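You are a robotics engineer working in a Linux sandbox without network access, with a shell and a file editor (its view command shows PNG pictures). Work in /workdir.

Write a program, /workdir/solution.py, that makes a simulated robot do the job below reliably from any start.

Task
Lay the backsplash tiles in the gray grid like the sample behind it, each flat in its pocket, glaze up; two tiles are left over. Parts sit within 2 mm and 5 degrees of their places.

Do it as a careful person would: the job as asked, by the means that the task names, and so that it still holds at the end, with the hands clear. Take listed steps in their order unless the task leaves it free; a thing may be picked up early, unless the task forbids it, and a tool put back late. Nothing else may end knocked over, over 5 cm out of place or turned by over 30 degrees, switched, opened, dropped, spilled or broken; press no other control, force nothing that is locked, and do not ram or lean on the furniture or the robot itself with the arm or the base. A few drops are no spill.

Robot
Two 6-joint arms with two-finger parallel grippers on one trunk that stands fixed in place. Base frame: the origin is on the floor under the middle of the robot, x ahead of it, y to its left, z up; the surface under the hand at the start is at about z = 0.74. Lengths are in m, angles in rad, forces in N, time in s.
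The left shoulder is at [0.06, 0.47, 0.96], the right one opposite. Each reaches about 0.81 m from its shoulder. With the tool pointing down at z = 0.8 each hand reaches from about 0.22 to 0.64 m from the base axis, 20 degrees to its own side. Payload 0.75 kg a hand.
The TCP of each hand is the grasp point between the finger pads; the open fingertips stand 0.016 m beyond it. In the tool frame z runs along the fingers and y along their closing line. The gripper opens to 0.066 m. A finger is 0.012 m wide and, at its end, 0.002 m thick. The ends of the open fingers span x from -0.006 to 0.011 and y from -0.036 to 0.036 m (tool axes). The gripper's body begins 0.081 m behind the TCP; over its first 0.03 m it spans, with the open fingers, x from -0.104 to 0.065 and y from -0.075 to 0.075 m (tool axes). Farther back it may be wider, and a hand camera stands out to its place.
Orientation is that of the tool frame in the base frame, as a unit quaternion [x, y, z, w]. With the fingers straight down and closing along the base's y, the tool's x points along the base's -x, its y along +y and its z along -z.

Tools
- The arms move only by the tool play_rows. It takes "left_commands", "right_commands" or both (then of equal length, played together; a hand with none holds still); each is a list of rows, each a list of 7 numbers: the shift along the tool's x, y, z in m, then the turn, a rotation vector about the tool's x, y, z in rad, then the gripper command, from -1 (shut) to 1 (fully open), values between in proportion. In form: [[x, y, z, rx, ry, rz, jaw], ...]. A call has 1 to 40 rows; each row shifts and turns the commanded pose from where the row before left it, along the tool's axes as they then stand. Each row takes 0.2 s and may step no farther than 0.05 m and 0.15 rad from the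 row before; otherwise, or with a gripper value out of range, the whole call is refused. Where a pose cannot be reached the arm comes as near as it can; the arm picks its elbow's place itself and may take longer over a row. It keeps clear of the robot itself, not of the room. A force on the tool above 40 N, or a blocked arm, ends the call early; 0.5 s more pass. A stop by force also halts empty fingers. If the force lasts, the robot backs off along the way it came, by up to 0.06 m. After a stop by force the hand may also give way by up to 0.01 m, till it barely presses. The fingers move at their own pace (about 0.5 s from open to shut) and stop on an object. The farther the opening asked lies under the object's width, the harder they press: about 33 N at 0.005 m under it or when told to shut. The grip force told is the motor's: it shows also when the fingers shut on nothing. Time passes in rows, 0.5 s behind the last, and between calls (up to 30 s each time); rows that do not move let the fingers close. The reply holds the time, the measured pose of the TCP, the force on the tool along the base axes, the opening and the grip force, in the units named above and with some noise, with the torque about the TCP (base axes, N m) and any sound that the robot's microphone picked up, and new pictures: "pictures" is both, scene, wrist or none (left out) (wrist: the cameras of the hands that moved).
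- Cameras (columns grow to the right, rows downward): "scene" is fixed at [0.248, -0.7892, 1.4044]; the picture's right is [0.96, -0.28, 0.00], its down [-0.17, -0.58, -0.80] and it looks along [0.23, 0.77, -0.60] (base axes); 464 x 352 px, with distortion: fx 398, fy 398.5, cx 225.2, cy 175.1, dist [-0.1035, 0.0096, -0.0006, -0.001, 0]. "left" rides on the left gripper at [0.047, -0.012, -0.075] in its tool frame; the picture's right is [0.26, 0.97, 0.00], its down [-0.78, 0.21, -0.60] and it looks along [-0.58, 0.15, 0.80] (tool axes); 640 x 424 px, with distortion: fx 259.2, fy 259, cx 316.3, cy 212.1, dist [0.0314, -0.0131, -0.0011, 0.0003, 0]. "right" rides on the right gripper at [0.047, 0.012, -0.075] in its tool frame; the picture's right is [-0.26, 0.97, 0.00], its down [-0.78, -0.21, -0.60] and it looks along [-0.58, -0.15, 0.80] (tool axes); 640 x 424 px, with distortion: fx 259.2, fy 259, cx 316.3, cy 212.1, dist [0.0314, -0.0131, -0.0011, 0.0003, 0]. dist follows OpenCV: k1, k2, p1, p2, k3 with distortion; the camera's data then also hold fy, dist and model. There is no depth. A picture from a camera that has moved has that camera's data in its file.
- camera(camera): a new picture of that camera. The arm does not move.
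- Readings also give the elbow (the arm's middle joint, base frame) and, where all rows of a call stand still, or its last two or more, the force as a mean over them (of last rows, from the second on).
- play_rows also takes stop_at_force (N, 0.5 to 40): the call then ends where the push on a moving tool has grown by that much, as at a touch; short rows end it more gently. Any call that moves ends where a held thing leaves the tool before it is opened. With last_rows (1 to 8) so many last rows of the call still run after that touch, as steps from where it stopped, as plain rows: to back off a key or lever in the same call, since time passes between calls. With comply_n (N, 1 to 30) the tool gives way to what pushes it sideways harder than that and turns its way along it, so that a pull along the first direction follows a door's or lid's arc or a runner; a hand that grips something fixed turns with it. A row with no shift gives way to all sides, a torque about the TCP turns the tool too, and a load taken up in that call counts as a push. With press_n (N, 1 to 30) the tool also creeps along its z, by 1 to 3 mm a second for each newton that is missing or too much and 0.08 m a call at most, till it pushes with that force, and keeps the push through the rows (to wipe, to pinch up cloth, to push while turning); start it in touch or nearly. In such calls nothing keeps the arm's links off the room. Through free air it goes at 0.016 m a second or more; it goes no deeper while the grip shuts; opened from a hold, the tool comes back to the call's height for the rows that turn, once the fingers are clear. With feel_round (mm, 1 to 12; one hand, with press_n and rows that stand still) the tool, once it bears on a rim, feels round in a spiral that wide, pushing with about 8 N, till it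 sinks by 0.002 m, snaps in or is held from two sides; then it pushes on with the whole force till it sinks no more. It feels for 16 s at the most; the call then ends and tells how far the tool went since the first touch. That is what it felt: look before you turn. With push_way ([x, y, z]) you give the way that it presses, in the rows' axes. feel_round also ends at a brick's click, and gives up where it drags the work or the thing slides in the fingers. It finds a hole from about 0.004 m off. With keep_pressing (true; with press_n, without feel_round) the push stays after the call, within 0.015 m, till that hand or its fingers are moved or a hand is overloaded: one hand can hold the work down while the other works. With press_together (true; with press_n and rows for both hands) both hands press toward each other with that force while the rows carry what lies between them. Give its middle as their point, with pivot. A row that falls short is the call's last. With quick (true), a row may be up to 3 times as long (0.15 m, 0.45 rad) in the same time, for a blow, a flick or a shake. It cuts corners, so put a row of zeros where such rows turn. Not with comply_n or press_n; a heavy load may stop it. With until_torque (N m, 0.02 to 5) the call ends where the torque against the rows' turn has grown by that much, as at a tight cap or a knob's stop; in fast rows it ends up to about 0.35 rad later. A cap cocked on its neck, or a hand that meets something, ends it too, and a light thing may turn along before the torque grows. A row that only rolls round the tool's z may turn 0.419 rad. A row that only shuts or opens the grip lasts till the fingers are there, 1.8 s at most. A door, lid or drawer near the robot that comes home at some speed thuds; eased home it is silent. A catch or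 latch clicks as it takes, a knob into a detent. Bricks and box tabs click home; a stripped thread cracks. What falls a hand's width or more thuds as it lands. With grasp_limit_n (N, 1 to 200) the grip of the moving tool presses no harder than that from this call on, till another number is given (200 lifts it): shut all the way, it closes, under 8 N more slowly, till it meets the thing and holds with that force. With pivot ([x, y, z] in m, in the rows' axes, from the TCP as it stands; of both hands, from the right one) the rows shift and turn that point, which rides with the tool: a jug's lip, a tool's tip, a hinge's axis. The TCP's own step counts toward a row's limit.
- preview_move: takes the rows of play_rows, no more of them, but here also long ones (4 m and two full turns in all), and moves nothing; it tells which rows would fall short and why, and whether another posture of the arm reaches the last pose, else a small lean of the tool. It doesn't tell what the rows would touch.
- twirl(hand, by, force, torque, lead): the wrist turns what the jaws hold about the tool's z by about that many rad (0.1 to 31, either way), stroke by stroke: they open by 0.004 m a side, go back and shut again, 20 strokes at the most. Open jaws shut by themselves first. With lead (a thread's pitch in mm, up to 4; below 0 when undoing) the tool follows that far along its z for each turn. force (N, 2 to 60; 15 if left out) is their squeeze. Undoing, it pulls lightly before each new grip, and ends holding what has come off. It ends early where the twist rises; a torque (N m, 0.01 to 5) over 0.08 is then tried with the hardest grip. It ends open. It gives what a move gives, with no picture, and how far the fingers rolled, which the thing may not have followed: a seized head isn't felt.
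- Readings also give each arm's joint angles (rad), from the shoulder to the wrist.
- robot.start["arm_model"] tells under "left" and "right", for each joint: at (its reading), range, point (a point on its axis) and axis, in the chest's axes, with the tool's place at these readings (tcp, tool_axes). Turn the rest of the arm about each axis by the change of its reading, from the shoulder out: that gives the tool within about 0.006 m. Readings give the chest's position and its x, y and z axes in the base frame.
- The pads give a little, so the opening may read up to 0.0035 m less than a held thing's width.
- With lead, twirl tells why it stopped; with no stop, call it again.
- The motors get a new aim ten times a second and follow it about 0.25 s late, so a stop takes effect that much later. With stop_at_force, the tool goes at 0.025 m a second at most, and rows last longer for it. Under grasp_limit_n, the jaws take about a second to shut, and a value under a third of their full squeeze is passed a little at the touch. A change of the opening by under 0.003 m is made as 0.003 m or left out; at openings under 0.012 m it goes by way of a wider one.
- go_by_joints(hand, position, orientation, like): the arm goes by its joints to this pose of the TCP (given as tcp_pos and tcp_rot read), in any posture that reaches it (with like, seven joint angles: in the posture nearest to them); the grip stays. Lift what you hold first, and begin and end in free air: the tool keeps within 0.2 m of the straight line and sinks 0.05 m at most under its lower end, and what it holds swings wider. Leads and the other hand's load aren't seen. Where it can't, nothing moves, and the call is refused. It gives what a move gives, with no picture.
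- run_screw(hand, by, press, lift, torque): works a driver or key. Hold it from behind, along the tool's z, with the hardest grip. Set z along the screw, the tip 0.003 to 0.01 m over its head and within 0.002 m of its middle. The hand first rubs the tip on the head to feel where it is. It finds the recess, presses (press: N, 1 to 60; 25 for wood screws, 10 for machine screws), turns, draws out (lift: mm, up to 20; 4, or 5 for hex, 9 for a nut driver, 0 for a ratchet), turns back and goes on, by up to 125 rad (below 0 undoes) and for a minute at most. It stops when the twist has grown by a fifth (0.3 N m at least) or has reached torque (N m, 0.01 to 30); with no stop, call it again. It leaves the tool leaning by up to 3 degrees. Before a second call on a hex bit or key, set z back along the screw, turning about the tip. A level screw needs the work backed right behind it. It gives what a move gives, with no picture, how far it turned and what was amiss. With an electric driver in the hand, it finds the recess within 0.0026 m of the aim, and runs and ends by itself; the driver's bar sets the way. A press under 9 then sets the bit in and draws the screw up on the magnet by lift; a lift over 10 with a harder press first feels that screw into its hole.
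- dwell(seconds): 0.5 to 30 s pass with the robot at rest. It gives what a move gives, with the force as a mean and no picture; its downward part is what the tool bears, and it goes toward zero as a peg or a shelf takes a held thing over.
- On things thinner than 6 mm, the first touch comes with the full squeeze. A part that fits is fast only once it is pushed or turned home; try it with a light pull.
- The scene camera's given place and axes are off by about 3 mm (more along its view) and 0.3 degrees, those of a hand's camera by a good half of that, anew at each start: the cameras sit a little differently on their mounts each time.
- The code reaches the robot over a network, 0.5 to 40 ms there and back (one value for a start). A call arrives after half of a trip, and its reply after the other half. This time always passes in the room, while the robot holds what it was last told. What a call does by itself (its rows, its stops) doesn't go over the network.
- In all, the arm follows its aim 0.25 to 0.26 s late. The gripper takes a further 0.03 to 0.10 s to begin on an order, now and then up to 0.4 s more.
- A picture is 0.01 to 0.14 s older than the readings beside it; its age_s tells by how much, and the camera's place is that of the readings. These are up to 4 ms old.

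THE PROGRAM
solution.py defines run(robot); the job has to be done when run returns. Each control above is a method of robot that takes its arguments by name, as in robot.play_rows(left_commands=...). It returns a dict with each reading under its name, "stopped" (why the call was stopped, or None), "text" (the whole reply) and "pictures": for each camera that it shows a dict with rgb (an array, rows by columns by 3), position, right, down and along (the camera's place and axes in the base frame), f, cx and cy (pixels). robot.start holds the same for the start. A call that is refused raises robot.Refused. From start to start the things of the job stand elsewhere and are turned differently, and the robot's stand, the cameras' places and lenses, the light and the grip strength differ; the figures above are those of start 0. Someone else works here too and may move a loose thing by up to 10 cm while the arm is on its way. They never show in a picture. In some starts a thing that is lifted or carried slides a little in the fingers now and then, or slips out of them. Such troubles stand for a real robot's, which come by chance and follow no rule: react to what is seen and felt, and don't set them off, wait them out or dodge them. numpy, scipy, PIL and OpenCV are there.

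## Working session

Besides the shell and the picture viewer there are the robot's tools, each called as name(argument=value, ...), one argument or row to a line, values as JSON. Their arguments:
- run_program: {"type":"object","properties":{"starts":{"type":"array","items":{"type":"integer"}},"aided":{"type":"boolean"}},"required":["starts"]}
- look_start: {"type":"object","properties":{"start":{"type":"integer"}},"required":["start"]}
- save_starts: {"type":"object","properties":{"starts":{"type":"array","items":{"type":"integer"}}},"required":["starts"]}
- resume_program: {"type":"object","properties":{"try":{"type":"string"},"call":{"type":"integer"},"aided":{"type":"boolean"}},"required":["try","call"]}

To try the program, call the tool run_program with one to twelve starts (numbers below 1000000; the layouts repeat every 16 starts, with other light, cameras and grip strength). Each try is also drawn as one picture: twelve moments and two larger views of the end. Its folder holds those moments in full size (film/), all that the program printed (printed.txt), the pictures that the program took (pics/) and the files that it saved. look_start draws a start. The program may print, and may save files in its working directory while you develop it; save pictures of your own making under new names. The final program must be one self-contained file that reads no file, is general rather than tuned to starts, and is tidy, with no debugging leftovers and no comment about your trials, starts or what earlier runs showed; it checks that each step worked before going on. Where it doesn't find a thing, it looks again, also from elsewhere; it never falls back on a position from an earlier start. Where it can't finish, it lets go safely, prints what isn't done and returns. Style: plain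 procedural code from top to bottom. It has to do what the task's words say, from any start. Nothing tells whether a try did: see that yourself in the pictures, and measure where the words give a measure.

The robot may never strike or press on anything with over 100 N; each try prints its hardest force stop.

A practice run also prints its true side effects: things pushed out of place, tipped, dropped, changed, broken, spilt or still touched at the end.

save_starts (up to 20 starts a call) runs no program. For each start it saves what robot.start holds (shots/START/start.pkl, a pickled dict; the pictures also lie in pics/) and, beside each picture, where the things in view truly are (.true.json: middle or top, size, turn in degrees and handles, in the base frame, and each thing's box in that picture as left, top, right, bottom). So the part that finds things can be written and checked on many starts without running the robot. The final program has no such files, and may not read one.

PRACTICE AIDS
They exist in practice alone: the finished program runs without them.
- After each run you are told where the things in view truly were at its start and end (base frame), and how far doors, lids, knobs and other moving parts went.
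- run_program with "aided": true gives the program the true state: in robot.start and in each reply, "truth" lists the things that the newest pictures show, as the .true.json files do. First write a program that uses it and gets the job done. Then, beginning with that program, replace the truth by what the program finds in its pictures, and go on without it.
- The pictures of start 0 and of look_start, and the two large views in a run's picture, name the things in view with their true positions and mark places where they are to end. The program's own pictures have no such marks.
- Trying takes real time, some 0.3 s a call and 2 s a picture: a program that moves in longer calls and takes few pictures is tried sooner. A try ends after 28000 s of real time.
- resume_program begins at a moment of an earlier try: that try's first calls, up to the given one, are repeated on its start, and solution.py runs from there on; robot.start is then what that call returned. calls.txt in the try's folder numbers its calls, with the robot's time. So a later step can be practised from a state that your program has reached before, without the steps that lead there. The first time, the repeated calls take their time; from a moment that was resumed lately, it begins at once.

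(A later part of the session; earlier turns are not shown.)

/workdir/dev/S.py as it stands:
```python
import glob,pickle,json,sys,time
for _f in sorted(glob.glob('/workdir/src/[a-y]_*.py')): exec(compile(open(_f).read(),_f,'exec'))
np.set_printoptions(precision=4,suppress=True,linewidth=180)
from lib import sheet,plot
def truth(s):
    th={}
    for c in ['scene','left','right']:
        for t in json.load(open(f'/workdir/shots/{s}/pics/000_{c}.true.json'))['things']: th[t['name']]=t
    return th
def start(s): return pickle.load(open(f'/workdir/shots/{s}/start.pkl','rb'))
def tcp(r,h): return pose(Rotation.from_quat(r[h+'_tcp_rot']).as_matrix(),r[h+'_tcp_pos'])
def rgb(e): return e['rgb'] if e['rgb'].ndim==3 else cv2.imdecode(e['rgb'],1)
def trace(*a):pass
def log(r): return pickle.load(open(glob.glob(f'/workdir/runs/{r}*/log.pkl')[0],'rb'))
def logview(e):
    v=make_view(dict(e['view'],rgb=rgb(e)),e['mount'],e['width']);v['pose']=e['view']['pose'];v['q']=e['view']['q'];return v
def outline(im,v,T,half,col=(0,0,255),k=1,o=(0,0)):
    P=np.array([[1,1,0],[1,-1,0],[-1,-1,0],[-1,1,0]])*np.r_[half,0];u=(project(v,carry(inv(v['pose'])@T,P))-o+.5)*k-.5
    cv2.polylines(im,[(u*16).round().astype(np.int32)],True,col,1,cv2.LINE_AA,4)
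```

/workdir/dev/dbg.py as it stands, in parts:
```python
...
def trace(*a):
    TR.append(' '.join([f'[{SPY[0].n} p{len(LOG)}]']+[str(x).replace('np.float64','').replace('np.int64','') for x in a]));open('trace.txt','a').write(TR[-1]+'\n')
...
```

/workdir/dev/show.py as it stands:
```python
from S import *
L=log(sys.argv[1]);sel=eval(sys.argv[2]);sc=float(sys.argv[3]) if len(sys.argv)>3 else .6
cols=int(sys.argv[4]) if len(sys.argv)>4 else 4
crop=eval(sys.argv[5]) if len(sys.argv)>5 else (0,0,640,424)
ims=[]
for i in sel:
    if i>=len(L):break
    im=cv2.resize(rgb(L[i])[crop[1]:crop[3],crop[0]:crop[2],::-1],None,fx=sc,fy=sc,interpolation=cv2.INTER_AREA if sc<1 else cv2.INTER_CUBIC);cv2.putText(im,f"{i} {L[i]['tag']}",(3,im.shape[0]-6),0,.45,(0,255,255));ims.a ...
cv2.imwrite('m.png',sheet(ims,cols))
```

```bash
cd /workdir; for s in 3 9 13; do echo "--- $s"; grep -E "=====|DROPPED|MISLAID|\] stray |shift|released|blocked|again|seen " runs/019_start$s/trace.txt | cut -c1-190 | sed 's/array//g'; done | head -230
```

```text
--- 3
[68 p20] ===== small yellow tile False ('left', ([0.01, 0.01]), 0, (0.0), (0.0), False)
[88 p23] ===== small yellow tile False ('right', ([0.01, 0.01]), 0, (0.1), (0.0), True)
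[113 p27] MISLAID True small yellow tile ('TRUE', ([ 3.7, -0.3,  4. ]), (4.0), 0)
[115 p27] released 0 0.0305 ('TRUE', ([ 3.7, -0.3,  2. ]), (3.0), 10)
[131 p32] stray [  44.09  -13.69   14.48 -139.67 -131.87 1625.59] ('TRUE', ([ 45.7, -14.3,  14. ]), 1623, 10)
[131 p32] ===== small yellow tile True ('right', ([0.01, 0.01]), 0, (0.6), (0.0), True)
[170 p36] blocked [-1.01 -1.46 -4.65  2.82  5.71 -8.83] 1.6 ('TRUE', ([-1.4,  1.2,  3. ]), (1.0), 0)
[171 p37] seen 1.8 5.1 ('TRUE', ([-1.4,  1.2,  3. ]), (1.0), 0)
[184 p38] released 0 0.0302 ('TRUE', ([ 0.6,  1.4, -0. ]), (0.0), 0)
[191 p40] ===== short teal tile False ('left', ([0.01, 0.03]), 0, (0.1), (0.1), False)
[214 p43] ===== short teal tile False ('right', ([0.03, 0.01]), 0, (0.1), (0.0), True)
[230 p46] DROPPED short teal tile ('TRUE', ([-42.9, -22.6,  15. ]), 506, 5)
[248 p51] stray [  -43.58   -22.85    15.11   135.86   -31.67 -2637.38] ('TRUE', ([-42.9, -22.6,  15. ]), 506, 5)
[248 p51] ===== short teal tile True ('right', ([0.03, 0.01]), 0, (1.2), (0.5), True)
[278 p55] released 0 0.0305 ('TRUE', ([-0.5, -0.1, -0. ]), (0.0), 0)
[285 p57] ===== small teal tile False ('right', ([0.01, 0.01]), 0, (0.0), (0.1), True)
[317 p61] released 0 0.0305 ('TRUE', ([ 0.9, -0.8, -0. ]), (0.0), 0)
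[324 p63] ===== short brown tile False ('left', ([0.03, 0.01]), 0, (0.0), (0.0), False)
[345 p66] ===== short brown tile False ('right', ([0.03, 0.01]), 0, (0.1), (0.1), True)
[366 p69] DROPPED short brown tile ('TRUE', ([10.8, 40.4, 16. ]), -1257, 7)
[387 p74] stray [  11.72   40.83   16.04  155.35   -1.   1893.57] ('TRUE', ([10.8, 40.4, 16. ]), -1257, 7)
[387 p74] ===== short brown tile True ('right', ([0.03, 0.01]), 0, (0.0), (0.6), True)
[411 p78] released 0 0.0305 ('TRUE', ([ 0.1, -1.3, -0. ]), (-0.0), 0)
[424 p82] ===== long brown tile False ('right', ([0.04, 0.01]), 0, (0.1), (0.8), True)
[448 p86] released 1 0.0264 ('TRUE', ([ 0.5, -0.7, -0. ]), (0.0), 0)
[455 p88] ===== square teal tile False ('right', ([0.03, 0.03]), 0, (1.0), (0.9), True)
[480 p92] released 1 0.0547 ('TRUE', ([ 0.3, -0.9, -0. ]), (0.0), 0)
[487 p94] ===== square white tile False ('right', ([0.03, 0.03]), 0, (2.5), (1.5), True)
[518 p98] released 0 0.0576 ('TRUE', ([ 0.5, -0.2, -0. ]), (0.0), 0)
[537 p104] ===== square black tile False ('right', ([0.03, 0.03]), 0, (0.4), (0.1), True)
[554 p107] DROPPED square black tile ('TRUE', ([ 46.5, -31.3,  24. ]), -1553, 0)
[584 p116] stray False ('TRUE', ([ 14.5, -42.7,  12. ]), 0, 0)
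[655 p137] stray [  -14.3     14.07    12.5     13.      -6.98 -1565.61] ('TRUE', ([ 14.5, -42.7,  12. ]), 0, 0)
[655 p137] ===== long brown tile True ('right', ([0.04, 0.01]), 2, (3.5), (1.1), True)
[741 p161] stray False ('TRUE', ([ 42.7, -13.6,  12. ]), -3142, 0)
[812 p182] stray False ('TRUE', ([ 42.7, -13.6,  12. ]), -3142, 0)
[821 p185] stray False ('TRUE', ([ 42.7, -13.6,  12. ]), -3142, 0)
[830 p188] stray False ('TRUE', ([ 70.9, -42.8,  12. ]), 1571, 0)
[901 p209] stray False ('TRUE', ([ 70.9, -42.8,  12. ]), 1571, 0)
[910 p212] stray False ('TRUE', ([ 70.9, -42.8,  12. ]), 1571, 0)
[921 p215] stray [   46.63   -31.29    24.92   -15.14    -5.73 -3134.69] ('TRUE', ([ 46.5, -31.3,  24. ]), -1553, 0)
[921 p215] ===== square black tile True ('right', ([0.03, 0.03]), 0, (0.0), (0.6), True)
[950 p219] released 0 0.0576 ('TRUE', ([ 0.7, -0.9, -0. ]), (-0.0), 0)
[972 p226] stray [   42.37   -28.1     12.77   -34.53    13.6  -1578.  ] ('TRUE', ([ -75.4, -133.6,   -0. ]), -3037, 0)
[972 p226] ===== short brown tile True ('right', ([0.01, 0.03]), 2, (2.1), (1.0), True)
[1006 p236] ===== long brown tile False ('right', ([0.04, 0.01]), 0, (0.0), (1.3), True)
[1049 p247] ===== small cream tile False ('left', ([0.01, 0.01]), 0, (0.0), (0.0), False)
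[1069 p250] ===== small cream tile False ('right', ([0.01, 0.01]), 0, (0.1), (0.8), True)
[1101 p254] again False [ -2.06   2.39  -9.23   1.79   4.9  -12.18]
[1113 p255] again False [ -2.23   2.94  -9.11 -16.88 -12.12 -30.62]
[1133 p256] blocked [ -0.08   3.11  -3.52 -53.68  -9.69 -35.27] 3.6 ('TRUE', ([-3.6,  4.7,  9. ]), (3.0), 16)
[1134 p257] seen 3.0 2.4 ('TRUE', ([-3.6,  4.7,  9. ]), (3.0), 16)
[1141 p258] MISLAID True small cream tile ('TRUE', ([-3.2,  0.7,  8. ]), (1.0), 16)
[1143 p258] released 1 0.0264 ('TRUE', ([-3.3,  1.7,  5. ]), (0.0), 30)
[1159 p263] stray [   97.62   -41.61    17.47  -791.68     8.74 -3037.75] ('TRUE', ([ 94.7, -40.3,  17. ]), 0, 30)
[1159 p263] ===== small cream tile True ('right', ([0.01, 0.01]), 1, (1.0), (0.9), True)
[1188 p267] released 1 0.0264 ('TRUE', ([ 0.1, -0.6, -0. ]), (0.0), 0)
[1195 p269] ===== short black tile False ('right', ([0.03, 0.01]), 0, (0.1), (0.8), True)
[1210 p272] DROPPED short black tile ('TRUE', ([193.8,  -1.1,  12. ]), -401, 0)
[1228 p277] stray [ 193.22   -1.05   13.02   36.3   -45.61 2742.3 ] ('TRUE', ([193.8,  -1.1,  12. ]), -401, 0)
[1228 p277] ===== short black tile True ('right', ([0.01, 0.03]), 0, (0.0), (0.8), True)
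[1250 p281] released 1 0.0545 ('TRUE', ([-0.3, -0.5, -0. ]), (0.0), 0)
[1257 p283] ===== short white tile False ('right', ([0.01, 0.03]), 0, (0.1), (0.1), True)
[1275 p286] DROPPED short white tile ('TRUE', ([-174.7,  -68.5,   -0. ]), -1868, 0)
[1295 p291] ===== short white tile False ('left', ([0.01, 0.03]), 0, (0.1), (0.1), True)
[1316 p295] blocked [ 0.24 -1.83 -4.83 -4.74 -2.79 -0.78] 1.8 ('TRUE', ([-0.1,  1.4,  4. ]), (0.0), 1)
[1317 p296] seen 1.7 5.0 ('TRUE', ([-0.1,  1.4,  4. ]), (0.0), 1)
[1334 p297] released 0 0.0583 ('TRUE', ([ 0.1, -0.6, -0. ]), (0.0), 0)
[1349 p301] ===== large cream tile False ('right', ([0.04, 0.03]), 0, (0.1), (0.9), True)
[1364 p304] DROPPED large cream tile ('TRUE', ([ -45.4, -100.3,    6. ]), 17, 11)
[1396 p313] stray [  -45.01   -98.54     6.6    -46.52  -274.14 -3111.1 ] ('TRUE', ([ -45.4, -100.3,    6. ]), 17, 11)
[1396 p313] ===== large cream tile True ('right', ([0.04, 0.03]), 2, (2.0), (1.4), True)
[1428 p317] released 1 0.0547 ('TRUE', ([ 1.3,  0.1, -0. ]), (0.0), 0)
[1437 p319] ===== short brown tile False ('right', ([0.01, 0.03]), 0, (0.2), (0.9), True)
[1465 p323] released 1 0.0545 ('TRUE', ([ 0.5, -0.1, -0. ]), (0.0), 0)
--- 9
[68 p20] ===== small yellow tile False ('left', ([0.01, 0.01]), 0, (0.0), (0.0), False)
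[87 p23] ===== small yellow tile False ('right', ([0.01, 0.01]), 0, (0.1), (0.0), True)
[104 p26] DROPPED small yellow tile ('TRUE', ([68.7, 13.9, 15. ]), 297, 12)
[116 p29] stray [  69.05   12.73   15.4   255.46  -36.48 1847.75] ('TRUE', ([68.7, 13.9, 15. ]), 297, 12)
[116 p29] ===== small yellow tile True ('right', ([0.01, 0.01]), 0, (0.0), (0.1), True)
[142 p33] released 0 0.0305 ('TRUE', ([ 0.6,  0.5, -0. ]), (0.0), 0)
[149 p35] ===== short teal tile False ('left', ([0.03, 0.01]), 0, (0.6), (1.3), True)
[175 p39] MISLAID True short teal tile ('TRUE', ([ 1.4, -1. ,  4. ]), (-1.0), 1)
[177 p39] released 0 0.0305 ('TRUE', ([2.2, 0.2, 2. ]), (-1.0), 4)
[186 p41] ===== small teal tile False ('right', ([0.01, 0.01]), 0, (0.0), (0.0), True)
[206 p45] MISLAID True small teal tile ('TRUE', ([ 0.7, -1.5,  4. ]), (4.0), 0)
[208 p45] released 0 0.0305 ('TRUE', ([ 0.4,  0.5, -0. ]), (0.0), 0)
[215 p47] ===== short brown tile False ('left', ([0.03, 0.01]), 0, (0.0), (0.0), False)
[238 p50] ===== short brown tile False ('right', ([0.03, 0.01]), 0, (0.1), (0.2), True)
[260 p53] DROPPED short brown tile ('TRUE', ([74.1, 31. , 16. ]), 1972, 0)
[282 p58] stray [   0.87  -14.62   14.73  -98.2    -3.32 3136.38] ('TRUE', ([  1.2, -14. ,  14. ]), 0, 4)
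[282 p58] ===== short teal tile True ('right', ([0.03, 0.01]), 0, (0.1), (0.1), True)
[307 p62] released 0 0.0305 ('TRUE', ([ 0.2, -0.1, -0. ]), (0.0), 0)
[323 p67] stray [  73.47   30.83   17.03    1.64   -6.13 1977.15] ('TRUE', ([73.1, 30.8, 16. ]), 1972, 0)
[323 p67] ===== short brown tile True ('right', ([0.03, 0.01]), 0, (0.0), (0.7), True)
[359 p71] released 0 0.0304 ('TRUE', ([-0.7,  1.1, -0. ]), (0.0), 0)
[366 p73] ===== long brown tile False ('right', ([0.04, 0.01]), 0, (0.2), (0.8), True)
[372 p75] ===== long brown tile False ('right', ([0.04, 0.01]), 0, (0.2), (0.8), True)
[386 p78] DROPPED long brown tile ('TRUE', ([13.3, -0.9, 24. ]), 244, 0)
[410 p85] stray False ('TRUE', ([ 41.6, -13.7,  12. ]), 0, 0)
[481 p106] stray False ('TRUE', ([ 41.6, -13.7,  12. ]), 0, 0)
[490 p109] stray False ('TRUE', ([ 41.6, -13.7,  12. ]), 0, 0)
[503 p112] stray False ('TRUE', ([  0.2, -14.1,  12. ]), 0, 0)
[574 p133] stray [   84.64   -41.6      9.8   -154.23    54.94 -3102.14] ('TRUE', ([  0.2, -14.1,  12. ]), 0, 0)
[574 p133] ===== short teal tile True ('right', ([0.03, 0.01]), 0, (0.8), (1.3), True)
[651 p153] stray False ('TRUE', ([-14.7,  29.1,  12. ]), 1571, 0)
[725 p175] stray False ('TRUE', ([-14.7,  29.1,  12. ]), 1571, 0)
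[734 p178] stray False ('TRUE', ([-14.7,  29.1,  12. ]), 1571, 0)
[745 p181] stray [  -14.44    14.05    12.62     5.19    18.79 -1566.62] ('TRUE', ([ 8.7,  2.4, 24. ]), 262, 0)
[745 p181] ===== long brown tile True ('right', ([0.04, 0.01]), 0, (1.3), (0.7), True)
[765 p185] stray [    9.26     2.06    24.93   -13.31    29.16 -2885.16] ('TRUE', ([ 8.7,  2.4, 24. ]), 262, 0)
[765 p185] ===== long brown tile True ('right', ([0.04, 0.01]), 0, (0.1), (0.5), True)
[793 p189] released 0 0.0296 ('TRUE', ([-0. , -1.4, -0. ]), (0.0), 0)
[815 p196] ===== small teal tile False ('right', ([0.01, 0.01]), 0, (0.0), (0.0), True)
[842 p200] released 0 0.0305 ('TRUE', ([-0.5, -0.6, -0. ]), (0.0), 0)
[875 p210] ===== short teal tile False ('right', ([0.01, 0.03]), 0, (0.8), (0.9), True)
[891 p214] ===== square teal tile False ('left', ([0.03, 0.03]), 0, (0.1), (0.1), False)
[912 p217] ===== square teal tile False ('right', ([0.03, 0.03]), 0, (0.1), (0.9), True)
[931 p220] DROPPED square teal tile ('TRUE', ([-34.5,  19.8,  22. ]), 227, 16)
[959 p227] stray [ -34.48   20.48   19.07 -167.43  -58.   1794.27] ('TRUE', ([-34.5,  19.8,  22. ]), 227, 16)
[959 p227] ===== square teal tile True ('right', ([0.03, 0.03]), 0, (0.8), (0.9), True)
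[987 p231] released 1 0.0547 ('TRUE', ([ 4.1, -0.6,  2. ]), (-1.0), 5)
[1006 p236] stray [  31.77   27.4    14.62 -114.53  -15.22 3133.22] ('TRUE', ([32.1, 27.4, 14. ]), 0, 5)
[1006 p236] ===== square teal tile True ('right', ([0.03, 0.03]), 2, (2.1), (1.4), True)
[1046 p240] released 1 0.0549 ('TRUE', ([ 1. , -0.1, -0. ]), (0.0), 0)
[1067 p245] ===== square white tile False ('left', ([0.03, 0.03]), 0, (0.1), (0.1), False)
[1087 p248] ===== square white tile False ('right', ([0.03, 0.03]), 0, (1.0), (0.7), True)
[1103 p251] DROPPED square white tile ('TRUE', ([156.5, -22.8,   7. ]), -1361, 15)
[1133 p260] stray [  154.97   -23.       7.03   386.69    47.5  -2903.84] ('TRUE', ([156.5, -22.8,   7. ]), -1361, 15)
[1133 p260] ===== square white tile True ('right', ([0.03, 0.03]), 0, (0.2), (1.0), True)
[1159 p264] released 1 0.0548 ('TRUE', ([ 0. ,  0.1, -0. ]), (0.0), 0)
[1172 p268] ===== square black tile False ('right', ([0.03, 0.03]), 0, (0.1), (0.1), True)
[1201 p272] MISLAID True square black tile ('TRUE', ([-1.9,  3.6,  4. ]), (-2.0), 1)
[1203 p272] released 0 0.0578 ('TRUE', ([-1.7,  2.7,  4. ]), (-2.0), 6)
[1231 p279] stray [ -56.9   -26.57   17.08  136.03 -128.87 3096.13] ('TRUE', ([-57.7, -25.3,  16. ]), -35, 6)
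[1231 p279] ===== square black tile True ('left', ([0.03, 0.03]), 0, (0.2), (0.2), True)
[1259 p283] released 0 0.0578 ('TRUE', ([-0.4,  0.8, -0. ]), (0.0), 0)
[1274 p287] ===== small cream tile False ('left', ([0.01, 0.01]), 0, (0.3), (0.3), False)
[1295 p290] ===== small cream tile False ('right', ([0.01, 0.01]), 0, (0.1), (0.8), True)
[1313 p293] DROPPED small cream tile ('TRUE', ([228.8, -31.6,   7. ]), -1414, 44)
[1331 p298] stray [  102.77   -42.95    10.24    30.52   -11.46 -3136.65] ('TRUE', ([228.8, -31.6,   7. ]), -1414, 44)
[1331 p298] ===== small cream tile True ('right', ([0.01, 0.01]), 2, (2.0), (0.8), True)
[1360 p304] ===== small cream tile True ('right', ([0.01, 0.01]), 1, (1.0), (0.8), True)
[1381 p310] stray False ('TRUE', ([243.8, -35.2,   7. ]), -1396, 44)
[1456 p331] stray False ('TRUE', ([243.8, -35.2,   7. ]), -1396, 44)
[1467 p334] stray False ('TRUE', ([243.8, -35.2,   7. ]), -1396, 44)
[1476 p337] stray False ('TRUE', ([243.8, -35.2,   7. ]), -1396, 44)
[1549 p358] stray False ('TRUE', ([243.8, -35.2,   7. ]), -1396, 44)
[1560 p361] stray False ('TRUE', ([243.8, -35.2,   7. ]), -1396, 44)
[1560 p361] ===== short black tile False ('right', ([0.03, 0.01]), 0, (0.2), (0.9), True)
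[1575 p364] DROPPED short black tile ('TRUE', ([36.4, -4.8, 24. ]), -332, 0)
[1599 p371] stray [  36.05   -4.56   24.7    12.41  -16.07 2795.96] ('TRUE', ([36.4, -4.8, 24. ]), -332, 0)
[1599 p371] ===== short black tile True ('right', ([0.01, 0.03]), 0, (0.1), (0.9), True)
[1630 p375] blocked [-2.27 -2.14 -8.59  0.76 -4.32  2.88] 2.4 ('TRUE', ([-3.4,  1.7,  7. ]), (0.0), 2)
[1631 p376] seen 2.6 8.4 ('TRUE', ([-3.4,  1.7,  7. ]), (0.0), 2)
[1647 p377] released 1 0.0545 ('TRUE', ([ 1.5, -0.1, -0. ]), (-1.0), 0)
[1680 p386] ===== short white tile False ('right', ([0.01, 0.03]), 0, (0.1), (0.8), True)
[1695 p389] DROPPED short white tile ('TRUE', ([  43. , -105.6,   -0. ]), 1536, 0)
[1717 p394] ===== short white tile False ('left', ([0.03, 0.01]), 0, (0.4), (0.9), True)
[1745 p398] released 1 0.0265 ('TRUE', ([-0.5, -0.5, -0. ]), (0.0), 0)
[1752 p400] ===== large cream tile False ('right', ([0.04, 0.03]), 0, (0.7), (2.1), True)
[1770 p403] DROPPED large cream tile ('TRUE', ([-45.2, -31.3,  24. ]), 0, 0)
[1820 p416] stray False ('TRUE', ([-55.8, -29.1,  12. ]), 0, 0)
[1896 p438] stray False ('TRUE', ([-55.8, -29.1,  12. ]), 0, 0)
[1907 p441] stray False ('TRUE', ([-55.8, -29.1,  12. ]), 0, 0)
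[1920 p444] stray [ -45.47  -30.89   25.19    9.41   -3.03 3136.61] ('TRUE', ([-45.2, -31.3,  24. ]), 0, 0)
[1920 p444] ===== large cream tile True ('left', ([0.04, 0.03]), 0, (0.2), (2.0), True)
[2016 p468] ===== large cream tile False ('left', ([0.04, 0.03]), 0, (0.2), (2.5), True)
[2065 p479] stray [ -45.58  -92.07    7.09   16.37 -352.22 3022.66] ('TRUE', ([-44.8, -91.2,   7. ]), -87, 13)
[2065 p479] ===== large cream tile True ('right', ([0.04, 0.03]), 0, (1.1), (3.0), True)
[2103 p483] released 1 0.0549 ('TRUE', ([-1. ,  0.1, -0. ]), (0.0), 0)
--- 13
[75 p21] ===== small yellow tile False ('left', ([0.01, 0.01]), 0, (0.0), (0.2), True)
[100 p25] MISLAID True small yellow tile ('TRUE', ([-1.3, -4.1,  4. ]), (-4.0), 1)
[102 p25] released 0 0.0305 ('TRUE', ([ 0.2, -2.4,  2. ]), (-4.0), 10)
[120 p30] stray [  41.6   -14.52   14.53   15.63  271.82 3070.69] ('TRUE', ([ 42.2, -16.4,  14. ]), 1501, 10)
[120 p30] ===== small yellow tile True ('left', ([0.01, 0.01]), 0, (0.1), (0.1), True)
[146 p34] released 0 0.0305 ('TRUE', ([ 0.8, -1.1, -0. ]), (0.0), 0)
[156 p36] ===== short teal tile False ('left', ([0.03, 0.01]), 0, (0.8), (0.1), True)
[173 p39] DROPPED short teal tile ('TRUE', ([106.2, -41.2,  16. ]), -2793, 0)
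[193 p44] stray [  106.41   -40.25    17.25   -17.76    14.99 -2801.19] ('TRUE', ([106.2, -41.2,  16. ]), -2793, 0)
[193 p44] ===== short teal tile True ('right', ([0.03, 0.01]), 0, (0.1), (0.2), True)
[228 p48] released 0 0.0302 ('TRUE', ([-0.7, -0.3, -0. ]), (0.0), 0)
[237 p50] ===== small teal tile False ('right', ([0.01, 0.01]), 0, (0.0), (0.1), True)
[253 p53] DROPPED small teal tile ('TRUE', ([187. , -67.9,  -0. ]), 401, 0)
[275 p58] ===== small teal tile False ('left', ([0.01, 0.01]), 0, (0.2), (0.1), True)
[307 p62] released 0 0.0305 ('TRUE', ([-1.1, -0.3, -0. ]), (0.0), 0)
[320 p66] ===== short brown tile False ('left', ([0.03, 0.01]), 0, (0.0), (0.1), True)
[337 p69] DROPPED short brown tile ('TRUE', ([ 13.4, -51.8,  17. ]), -1658, 15)
[359 p74] stray [   14.01   -53.42    18.68   190.53   218.94 -1649.63] ('TRUE', ([ 13.4, -51.8,  17. ]), -1658, 15)
[359 p74] ===== short brown tile True ('left', ([0.03, 0.01]), 0, (0.0), (0.6), True)
[391 p78] released 0 0.0305 ('TRUE', ([ 0.5, -0. , -0. ]), (-0.0), 0)
[410 p82] ===== long brown tile False ('right', ([0.04, 0.01]), 0, (0.3), (0.9), True)
[427 p85] DROPPED long brown tile ('TRUE', ([-12.4, -76.2,   8. ]), 105, 31)
[457 p92] stray [  -12.15   -79.36     7.18    47.05   802.82 -2922.92] ('TRUE', ([-12.4, -76.2,   8. ]), 105, 31)
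[457 p92] ===== long brown tile True ('left', ([0.04, 0.01]), 0, (0.1), (0.9), True)
[486 p96] released 1 0.0267 ('TRUE', ([-1.2, -0.3, -0. ]), (0.0), 2)
[499 p100] ===== square teal tile False ('left', ([0.03, 0.03]), 0, (0.0), (0.9), True)
[516 p103] DROPPED square teal tile ('TRUE', ([-17.6,  88.9,   7. ]), 52, 15)
[549 p110] stray [  -17.18    89.62     7.08    -6.34  -402.85 -3064.66] ('TRUE', ([-17.6,  88.9,   7. ]), 52, 15)
[549 p110] ===== square teal tile True ('left', ([0.03, 0.03]), 0, (2.1), (2.3), True)
[573 p114] blocked [-0.24  1.35 -4.36 -8.5  -2.58 -6.66] 1.5 ('TRUE', ([0.3, 0.7, 4. ]), (0.0), 1)
[574 p115] seen 1.4 4.5 ('TRUE', ([0.3, 0.7, 4. ]), (0.0), 1)
[583 p116] blocked [-0.36  1.46 -4.11  1.92 11.89 -2.95] 1.5 ('TRUE', ([0.3, 0.7, 4. ]), (0.0), 0)
[584 p117] seen 1.5 4.4 ('TRUE', ([1.2, 1.1, 4. ]), (0.0), 0)
[590 p118] blocked [  0.01   0.94  -3.84 -14.7    4.83  -0.9 ] 1.0 ('TRUE', ([ 0.7, -0.2,  3. ]), (0.0), 1)
[591 p119] seen 0.7 3.8 ('TRUE', ([ 0.7, -0.2,  3. ]), (0.0), 1)
[593 p119] released 1 0.0548 ('TRUE', ([1.6, 0.1, 3. ]), (0.0), 1)
[619 p125] ===== square white tile False ('left', ([0.03, 0.03]), 0, (0.0), (1.0), True)
[647 p129] blocked [ 0.71  0.93 -4.11 -4.6  -2.85  8.37] 1.2 ('TRUE', ([ 0.1, -2.7,  6. ]), (-2.0), 1)
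[648 p130] seen 1.2 4.2 ('TRUE', ([ 0.1, -2.7,  6. ]), (-2.0), 1)
[662 p131] blocked [ -0.7   -0.06  -3.67 -15.4    3.8    3.59] 0.8 ('TRUE', ([-1.2, -2.1,  6. ]), (-2.0), 1)
[663 p132] seen 0.4 3.8 ('TRUE', ([-1.2, -2.1,  6. ]), (-2.0), 1)
[663 p132] MISLAID True square white tile ('TRUE', ([-1.2, -2.1,  6. ]), (-2.0), 1)
[665 p132] released 1 0.0548 ('TRUE', ([-2.5, -1.6,  4. ]), (-2.0), 0)
[703 p141] stray [  81.3    -2.38   16.58  -13.77   13.43 3106.38] ('TRUE', ([81.5, -1.6, 16. ]), -35, 0)
[703 p141] ===== square white tile True ('right', ([0.03, 0.03]), 0, (0.8), (0.8), True)
[724 p145] released 0 0.0578 ('TRUE', ([ 0.3, -0.5, -0. ]), (0.0), 0)
[741 p149] ===== square black tile False ('right', ([0.03, 0.03]), 0, (0.6), (1.4), True)
[757 p152] DROPPED square black tile ('TRUE', ([ -35.8, -116.9,   -0. ]), 209, 0)
[777 p157] ===== square black tile False ('left', ([0.03, 0.03]), 0, (0.0), (0.1), True)
[805 p161] released 0 0.0578 ('TRUE', ([ 0.4,  0.1, -0. ]), (0.0), 0)
[826 p167] ===== small cream tile False ('left', ([0.01, 0.01]), 0, (0.1), (0.9), True)
[844 p170] DROPPED small cream tile ('TRUE', ([153.2, -13.6,   6. ]), -1833, 90)
[876 p177] stray False ('TRUE', ([153.2, -13.6,   6. ]), -1833, 90)
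[945 p198] stray False ('TRUE', ([153.2, -13.6,   6. ]), -1833, 90)
[956 p201] stray False ('TRUE', ([153.2, -13.6,   6. ]), -1833, 90)
[967 p204] stray False ('TRUE', ([153.2, -13.6,   6. ]), -1833, 90)
```

```bash
cd /workdir/dev; python show.py 019_start13 "[169,174,175,176]" 1.6 4 "(200,30,440,230)"; cp m.png a.png; python show.py 019_start9 "[292,295,296,297,299,307,308,309]" 1.6 4 "(200,30,440,230)"; python -c "
import cv2,numpy as np
cv2.imwrite('m.png',np.vstack([cv2.imread('a.png'),cv2.imread('m.png')]))"
```

```text
(no output)
```

View /workdir/dev/m.png

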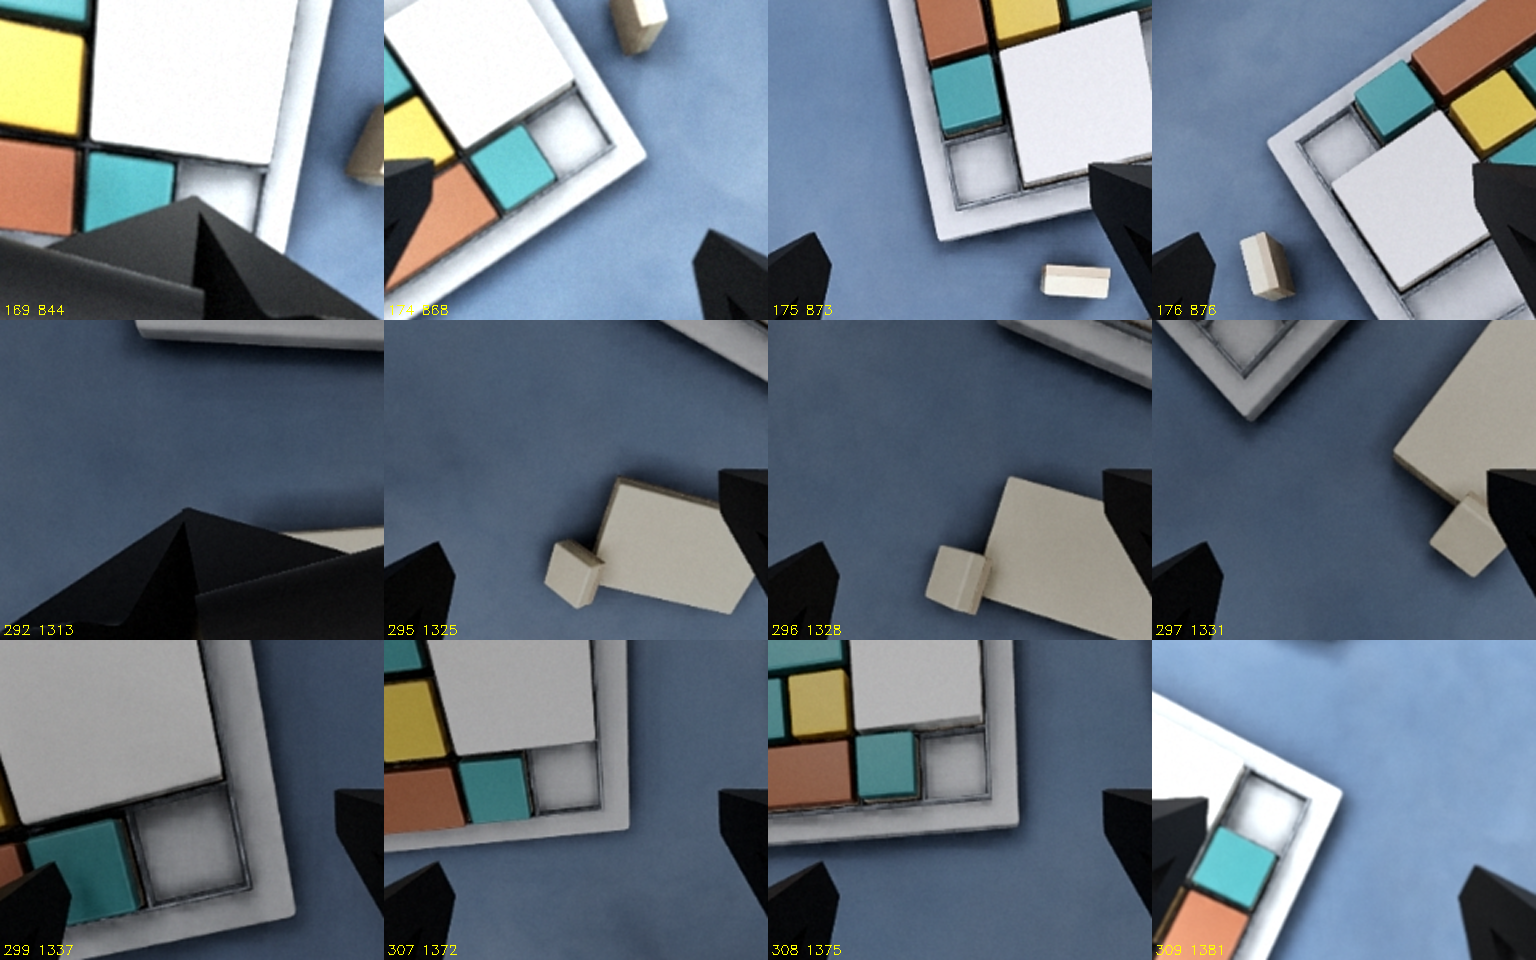

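```bash
cd /workdir/dev; cat > t25.py <<'EOF'
import re,glob,sys,numpy as np
np.set_printoptions(precision=2,suppress=True,linewidth=220)
R=[]
for f in sorted(glob.glob(f'/workdir/runs/{sys.argv[1]}*/trace.txt')):
    for l in open(f):
        if '] seat ' in l and 'TRUE' in l:
            p=int(re.search(r' p(\d+)',l).group(1));body=l.split('] seat ')[1]
            n=[float(x) for x in re.findall(r'-?\d+\.?\d*(?:e-?\d+)?',body)]
            R.append([int(f.split('start')[1].split('/')[0]),p]+n)
R=np.array(R)
# start pic | k nviews hshare hs4 fshare fs4 tw6 col | true xyz yaw tilt
bad=(R[:,23]>.5)|(R[:,25]>2)
ok=(R[:,3]>1)&(R[:,5:9].min(1)>.3)&(R[:,4]>np.maximum(.62,R[:,9]-.3))&(R[:,20]<.6)
print(len(R),'bad',bad.sum(),'bad passed',(bad&ok).sum(),'good failed',(~bad&~ok).sum())
near=abs(R[:,21:23]).max(1)<6
def show(m):
    for r in R[m]:print(int(r[0]),'p%d'%r[1],'k%d'%r[2],'n%d'%r[3],'home',r[4],r[5:9],'free',r[9],r[10:14],r[14:20].round(),'col',r[20],'TRUE',r[21:])
print('bad near');show(bad&near)
print('good failed');show(~bad&~ok&(np.arange(len(R))%int(sys.argv[2])==0))
print(np.percentile(R[~bad&ok][:,[4,9,20]],[0,2,10,50,90,100],axis=0))
EOF
python t25.py 019 3
```

```text
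482 bad 48 bad passed 1 good failed 163
bad near
13 p27 k8 n2 home 0.46 [0.5  0.57 0.57 0.21] free 0.98 [1.   1.   1.   0.93] [  -0.   -1.    3. -148.   27.  -57.] col 0.08 TRUE [ 0.2 -2.4  2.  -4.  10. ]
13 p30 k8 n3 home 0.43 [0.43 0.67 0.48 0.14] free 0.87 [0.95 1.   1.   0.52] [  -0.   -1.    3. -167.   10.  -57.] col 0.04 TRUE [ 0.2 -2.4  2.  -4.  10. ]
13 p134 k4 n2 home 0.11 [0.25 0.2  0.   0.  ] free 0.94 [1.   1.   0.65 1.  ] [ -2.  -2.   4. -27.  12. -32.] col 0.06 TRUE [-2.5 -1.6  4.  -2.   0. ]
13 p141 k4 n3 home 0.23 [0.2  0.43 0.27 0.03] free 0.95 [0.87 0.97 1.   0.97] [ -3.  -2.   5.  -8.  -9. -35.] col 0.01 TRUE [-2.5 -1.6  4.  -2.   0. ]
13 p273 k3 n2 home 0.44 [0.07 0.55 0.57 0.5 ] free 0.94 [1.   0.95 1.   0.85] [  3.  -1.   4. -19.  27.   1.] col 0.03 TRUE [ 3.1 -1.4  4.   0.   0. ]
13 p278 k3 n3 home 0.5 [0.57 0.47 0.62 0.4 ] free 0.85 [0.67 1.   1.   0.73] [ 3. -2.  5.  8. -0. -2.] col 0.04 TRUE [ 3.1 -1.4  4.   0.   0. ]
13 p304 k0 n2 home 0.33 [0.   0.04 0.15 1.  ] free 1.0 [1. 1. 1. 1.] [-2.  1.  3.  0. 59. -4.] col 0.05 TRUE [-2.2  1.1  2.   0.   3. ]
13 p311 k0 n3 home 0.69 [1.   0.72 0.37 0.64] free 1.0 [1.   1.   0.93 1.  ] [-2.  1.  2.  3. 44. -6.] col 0.06 TRUE [-2.2  1.1  2.   0.   3. ]
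3 p29 k8 n2 home 0.3 [0.21 0.29 0.   0.71] free 1.0 [1. 1. 1. 1.] [   2.    0.    3.   -8. -178.   53.] col 0.06 TRUE [ 3.7 -0.3  2.   3.  10. ]
3 p32 k8 n3 home 0.38 [0.38 0.52 0.   0.62] free 1.0 [1. 1. 1. 1.] [   2.    0.    2.   -3. -168.   57.] col 0.1 TRUE [ 3.7 -0.3  2.   3.  10. ]
3 p260 k11 n2 home 0.16 [0.   0.21 0.   0.43] free 0.75 [1.   0.71 0.93 0.36] [ -2.   1.   3. -35. 197.  -9.] col 0.09 TRUE [-3.3  1.7  5.   0.  30. ]
3 p263 k11 n3 home 0.19 [0.   0.29 0.   0.48] free 0.61 [0.95 0.33 0.67 0.48] [ -2.   1.   2.  40.  80. -21.] col 0.03 TRUE [-3.3  1.7  5.   0.  30. ]
9 p41 k7 n2 home 0.66 [0.5  0.95 0.43 0.65] free 0.94 [1.   0.85 1.   0.95] [  1.  -1.   3.  -0. -69.  -2.] col 0.04 TRUE [1.2 0.  2.  0.  4. ]
9 p55 k7 n2 home 0.59 [0.5  0.55 0.71 0.6 ] free 0.96 [1.   1.   0.79 1.  ] [  1.  -1.   3.  -1. -75.  -5.] col 0.11 TRUE [1.2 0.  2.  0.  4. ]
9 p58 k7 n3 home 0.69 [0.33 0.6  1.   0.8 ] free 1.0 [1. 1. 1. 1.] [  1.  -1.   3.   2. -62.  -4.] col 0.01 TRUE [1.2 0.  2.  0.  4. ]
9 p233 k2 n2 home 0.31 [0.   0.2  0.45 0.6 ] free 0.96 [1.   1.   0.85 1.  ] [  4.  -1.   3.  11. -81.  -8.] col 0.02 TRUE [ 4.1 -0.6  2.   0.   5. ]
9 p236 k2 n3 home 0.38 [0.   0.47 0.3  0.77] free 1.0 [1. 1. 1. 1.] [  4.  -1.   3.  10. -72.  -6.] col 0.01 TRUE [ 4.1 -0.6  2.   0.   5. ]
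9 p274 k6 n2 home 0.36 [0.55 0.   0.3  0.5 ] free 0.81 [0.35 0.85 0.85 1.  ] [ -1.   1.   5.  71.  89. -35.] col 0.03 TRUE [-1.7  2.7  4.  -2.   6. ]
9 p279 k6 n3 home 0.36 [0.4  0.33 0.3  0.4 ] free 0.88 [0.97 0.67 0.97 0.93] [ -1.   1.   5.  83.  88. -40.] col 0.04 TRUE [-1.7  2.7  4.  -2.   6. ]
good failed
13 p64 k8 n2 home 1.0 [0.71 0.14 0.29 1.  ] free 1.0 [0.71 0.14 0.29 1.  ] [ 0. -1.  1. 30. 35.  8.] col 0.03 TRUE [ 0.4 -0.2 -0.   0.   0. ]
13 p98 k8 n2 home 0.85 [0.14 0.79 1.   1.  ] free 1.0 [0.64 0.79 1.   1.  ] [  1.  -0.  -0. -13.  23.   7.] col 0.07 TRUE [-0.5 -0.5 -0.   0.   0. ]
13 p105 k1 n2 home 0.9 [0.8 0.  0.2 0.5] free 0.9 [0.8 0.  0.2 0.5] [ 0.  0.  1. -3.  4.  3.] col 0.42 TRUE [-0.4 -0.4 -0.  -0.   0. ]
13 p121 k1 n2 home 0.98 [0.85 1.   0.85 0.29] free 0.96 [0.75 1.   0.85 0.29] [-1. -1.  1. 16.  1. -9.] col 0.07 TRUE [-0.4 -0.4 -0.  -0.   0. ]
13 p134 k8 n2 home 0.69 [0.07 1.   0.07 0.43] free 0.93 [0.57 1.   0.07 0.36] [ -1.   1.   1. -43. -35. -16.] col 0.28 TRUE [ 0.   0.8 -0.  -1.   0. ]
13 p163 k9 n2 home 1.0 [0.   0.27 1.   0.38] free 1.0 [0.   0.27 1.   0.38] [ -0.  -0.   1. -13.   4.   2.] col 0.15 TRUE [-0.3  0.1 -0.   0.   0. ]
13 p165 k9 n2 home 1.0 [0.   0.92 1.   0.88] free 1.0 [0.   0.92 1.   0.88] [-0. -0.  1. 12. -6.  1.] col 0.02 TRUE [-0.3  0.1 -0.   0.   0. ]
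13 p172 k4 n2 home 0.96 [0.3  0.4  0.85 0.95] free 0.94 [0.2  0.4  0.85 1.  ] [ -0.  -1.   1.  15. -16.  -8.] col 0.02 TRUE [-0.1  0.5 -0.   0.   0. ]
13 p241 k4 n2 home 0.94 [0.5  0.3  0.7  0.85] free 0.92 [0.5 0.3 0.7 0.8] [ -0.  -1.   0.  15. -12.   3.] col 0.05 TRUE [ 0.3 -0.5 -0.   0.   0. ]
13 p247 k2 n2 home 1.0 [0.15 0.25 0.8  1.  ] free 0.98 [0.15 0.25 0.75 1.  ] [-0.  1.  1.  7. 22.  5.] col 0.15 TRUE [-1.   1.2 -0.   0.   0. ]
13 p293 k6 n2 home 0.9 [0.   0.45 1.   0.7 ] free 0.85 [0.   0.5  1.   0.55] [  0.   0.   0. -13.  24.   2.] col 0.08 TRUE [-0.5 -0.2 -0.   0.   0. ]
13 p304 k7 n2 home 1.0 [0.   0.15 1.   0.2 ] free 1.0 [0.   0.15 1.   0.2 ] [  0.   0.   1.  -6.  -4. -10.] col 9.0 TRUE [-0.4  1.  -0.   0.   0. ]
13 p323 k7 n2 home 1.0 [0.  0.2 1.  0.2] free 1.0 [0.  0.2 1.  0.2] [ 0.  1.  1. 11. -2.  5.] col 9.0 TRUE [-0.   0.1 -0.   0.   0. ]
13 p329 k6 n2 home 1.0 [0.2 0.  0.  0.4] free 1.0 [0.2 0.  0.  0.4] [  0.  -1.   1. -21.   6.   6.] col 9.0 TRUE [ 0.6 -0.8 -0.   0.   0. ]
13 p329 k7 n2 home 1.0 [1.  0.4 0.  0.7] free 1.0 [1.  0.4 0.  0.7] [  0.   0.   2. -14.   9.  -1.] col 0.06 TRUE [-0.   0.1 -0.   0.   0. ]
13 p329 k3 n2 home 1.0 [0.   0.1  0.5  0.05] free 1.0 [0.   0.1  0.5  0.05] [  1.  -0.   1.  -1. -11.  -5.] col 9.0 TRUE [ 0.5  0.1 -0.   0.   0. ]
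13 p331 k4 n2 home 0.6 [0.  0.  0.4 0.2] free 0.95 [0.1  0.   0.4  0.45] [ -1.  -1.   1. -19. -26. -15.] col 0.04 TRUE [ 0.5  0.3 -0.   0.   0. ]
3 p102 k2 n2 home 1.0 [1.   0.45 0.   0.8 ] free 1.0 [1.   0.45 0.   0.85] [ 0. -0.  0. -3.  4.  3.] col 0.07 TRUE [ 0.3 -0.9 -0.   0.   0. ]
3 p137 k9 n3 home 0.73 [0.   0.56 1.   0.51] free 0.76 [0.   0.56 1.   0.56] [ 1. -1.  0. -5.  6. -1.] col 0.16 TRUE [ 0.5 -0.7 -0.   0.   0. ]
3 p154 k8 n2 home 0.32 [0.14 1.   0.14 0.  ] free 0.25 [0. 1. 0. 0.] [ 0. -2.  1. 11. -1.  7.] col 1.25 TRUE [ 0.7  0.4 -0.   0.   0. ]
3 p156 k10 n2 home 0.18 [0.5 0.  0.  0. ] free 0.29 [0.5  0.14 0.   0.14] [ 1. -1.  1. 13. -3. -4.] col 0.88 TRUE [ 0.9 -0.8 -0.   0.   0. ]
3 p158 k10 n2 home 0.32 [0.5  0.21 0.   0.57] free 0.5 [0.93 0.36 0.   0.71] [   0.   -1.   -0.   51. -109.   26.] col 0.69 TRUE [ 0.9 -0.8 -0.   0.   0. ]
3 p185 k8 n3 home 0.14 [0.05 0.43 0.1  0.  ] free 0.21 [0.1  0.67 0.1  0.  ] [  1.   0.   1.  14. -16.  -1.] col 1.25 TRUE [ 0.7  0.4 -0.   0.   0. ]
3 p212 k10 n3 home 0.44 [1.   0.43 0.   0.33] free 0.43 [1.   0.38 0.   0.33] [ 1. -1.  1. -9. 17.  4.] col 0.63 TRUE [ 0.9 -0.8 -0.   0.   0. ]
3 p221 k1 n2 home 0.42 [0.4  0.07 0.4  0.14] free 0.76 [0.45 0.71 0.5  0.36] [-3. -1. -4. 61. 14. 27.] col 0.76 TRUE [ -61.4 -161.6  -12.     6.     0. ]
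3 p325 k0 n2 home 1.0 [0.95 0.5  0.   0.42] free 1.0 [0.95 0.5  0.   0.42] [-0.  1.  0.  3. 15.  1.] col 0.04 TRUE [ 1.3  0.1 -0.   0.   0. ]
3 p331 k0 n2 home 1.0 [0.45 0.08 0.15 0.69] free 1.0 [0.45 0.08 0.15 0.69] [ 1.  0.  1.  8. 13.  6.] col 9.0 TRUE [ 1.3  0.1 -0.   0.   0. ]
9 p82 k7 n2 home 0.44 [0.64 0.   0.21 0.9 ] free 0.49 [0.71 0.   0.29 0.95] [ 1. -0.  1. -9.  8.  0.] col 1.25 TRUE [ 0.2 -0.1 -0.   0.   0. ]
9 p109 k8 n3 home 0.68 [0.95 0.14 0.62 1.  ] free 0.69 [0.95 0.14 0.67 1.  ] [ 0. -0.  1. 22. 20.  0.] col 0.13 TRUE [-0.4  0.3 -0.   0.   0. ]
9 p150 k1 n2 home 0.68 [0.8  0.79 0.95 0.  ] free 0.74 [0.8 1.  1.  0. ] [-0.  0.  1. -8. 17. -4.] col 0.1 TRUE [-0.7  1.1 -0.   0.   0. ]
9 p178 k1 n3 home 0.66 [0.6  0.67 0.6  0.  ] free 0.66 [0.6  0.67 0.6  0.  ] [-1.  0.  0. 13.  8. -8.] col 0.13 TRUE [-0.7  1.1 -0.   0.   0. ]
9 p202 k9 n2 home 0.98 [1.   0.65 0.   0.46] free 1.0 [1.   0.69 0.   0.46] [  1.  -1.   1.   8. -12.   2.] col 0.07 TRUE [-0.  -1.4 -0.   0.   0. ]
9 p224 k1 n2 home 0.31 [0.6  0.57 0.05 0.  ] free 0.35 [0.75 0.57 0.05 0.  ] [ -1.   1.   1. -14. -31.   2.] col 1.29 TRUE [-0.6  0.1 -0.   0.   0. ]
9 p253 k8 n2 home 0.72 [0.36 0.21 0.5  1.  ] free 1.0 [0.64 0.21 1.   1.  ] [ 1. -0.  2. 62. -0. -3.] col 0.12 TRUE [ 0.8 -0.5 -0.   1.   0. ]
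9 p274 k7 n2 home 1.0 [0.5  0.3  0.93 0.95] free 1.0 [0.5  0.25 0.93 0.95] [ 0.  0.  1. 10.  3.  1.] col 0.09 TRUE [ 0.1  0.8 -0.   0.   0. ]
9 p302 k4 n2 home 1.0 [0.4  0.   0.65 1.  ] free 1.0 [0.4  0.   0.65 1.  ] [ 0. -1.  1. 15.  3.  1.] col 0.06 TRUE [ 0.3 -0.4 -0.   0.   0. ]
9 p366 k2 n2 home 0.79 [1.  0.1 0.  0. ] free 0.79 [1.  0.1 0.  0. ] [ 0. -0.  1. -6. 15.  2.] col 9.0 TRUE [ 0.7 -0.6 -0.   0.   0. ]
9 p379 k1 n2 home 0.97 [0.5  0.93 0.6  0.07] free 0.97 [0.5  0.93 0.6  0.07] [ 0. -0.  1. -1.  0.  1.] col 0.19 TRUE [ 0.6 -0.8 -0.   0.   0. ]
9 p407 k5 n2 home 0.8 [0.75 0.   0.8  1.  ] free 0.87 [0.9  0.07 0.75 1.  ] [-1. -0.  1. 24. 43. -3.] col 0.09 TRUE [-0.5 -0.5 -0.   0.   0. ]
9 p411 k7 n2 home 0.51 [0.5 0.8 0.  0.6] free 0.63 [1.   0.85 0.   0.6 ] [  0.  -1.   1.   5. -13.   4.] col 0.07 TRUE [ 0.6 -1.1 -0.   0.   0. ]
9 p416 k6 n3 home 0.09 [0.03 0.33 0.   0.  ] free 0.33 [0.   0.97 0.37 0.  ] [-2. -2.  4. 76. -5.  1.] col 0.51 TRUE [ 0.2 -1.1 -0.   0.   0. ]
9 p456 k2 n2 home 0.0 [0. 0. 0. 0.] free 0.0 [0. 0. 0. 0.] [0. 0. 1. 0. 0. 0.] col 9.0 TRUE [-0.5  0.2 -0.   0.   0. ]
9 p458 k2 n2 home 1.0 [0.95 0.3  0.   0.9 ] free 1.0 [0.95 0.3  0.   0.9 ] [-0.  1.  0.  8. -1.  2.] col 0.14 TRUE [-0.5  0.2 -0.   0.   0. ]
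9 p460 k1 n2 home 0.91 [1.   0.29 0.35 0.79] free 0.96 [1.   0.43 0.35 0.79] [-0. -0. -0.  1. -2.  1.] col 0.12 TRUE [ 0.1 -1.  -0.   0.   0. ]
9 p472 k7 n2 home 0.0 [0. 0. 0. 0.] free 0.0 [0. 0. 0. 0.] [0. 0. 1. 0. 0. 0.] col 9.0 TRUE [ 0.6 -1.1 -0.   0.   0. ]
9 p487 k0 n2 home 0.0 [0. 0. 0. 0.] free 0.0 [0. 0. 0. 0.] [0. 0. 1. 0. 0. 0.] col 9.0 TRUE [-1.   0.1 -0.   0.   0. ]
9 p487 k7 n2 home 0.0 [0. 0. 0. 0.] free 0.0 [0. 0. 0. 0.] [0. 0. 1. 0. 0. 0.] col 9.0 TRUE [ 0.5 -0.1 -0.   0.   0. ]
9 p489 k6 n2 home 1.0 [0.5  0.05 0.1  0.5 ] free 1.0 [0.5  0.05 0.1  0.5 ] [ 0. -1.  0.  2.  3. -2.] col 0.2 TRUE [ 0.2 -1.1 -0.   0.   0. ]
9 p489 k5 n2 home 0.0 [0. 0. 0. 0.] free 0.0 [0. 0. 0. 0.] [0. 0. 1. 0. 0. 0.] col 9.0 TRUE [-0.5 -0.5 -0.   0.   0. ]
9 p489 k1 n2 home 1.0 [0.25 0.   0.05 0.5 ] free 1.0 [0.25 0.   0.05 0.5 ] [ 0. -1.  1.  2. 10. -0.] col 9.0 TRUE [ 0.1 -1.  -0.   0.   0. ]
9 p493 k0 n2 home 0.96 [0.4  0.   0.   0.58] free 0.96 [0.4  0.   0.05 0.54] [-0.  0.  1.  5. 10. -1.] col 0.07 TRUE [-1.   0.1 -0.   0.   0. ]
[[0.71 0.68 0.  ]
 [0.76 0.75 0.01]
 [0.85 0.89 0.03]
 [0.98 1.   0.07]
 [1.   1.   0.18]
 [1.   1.   0.5 ]]
```

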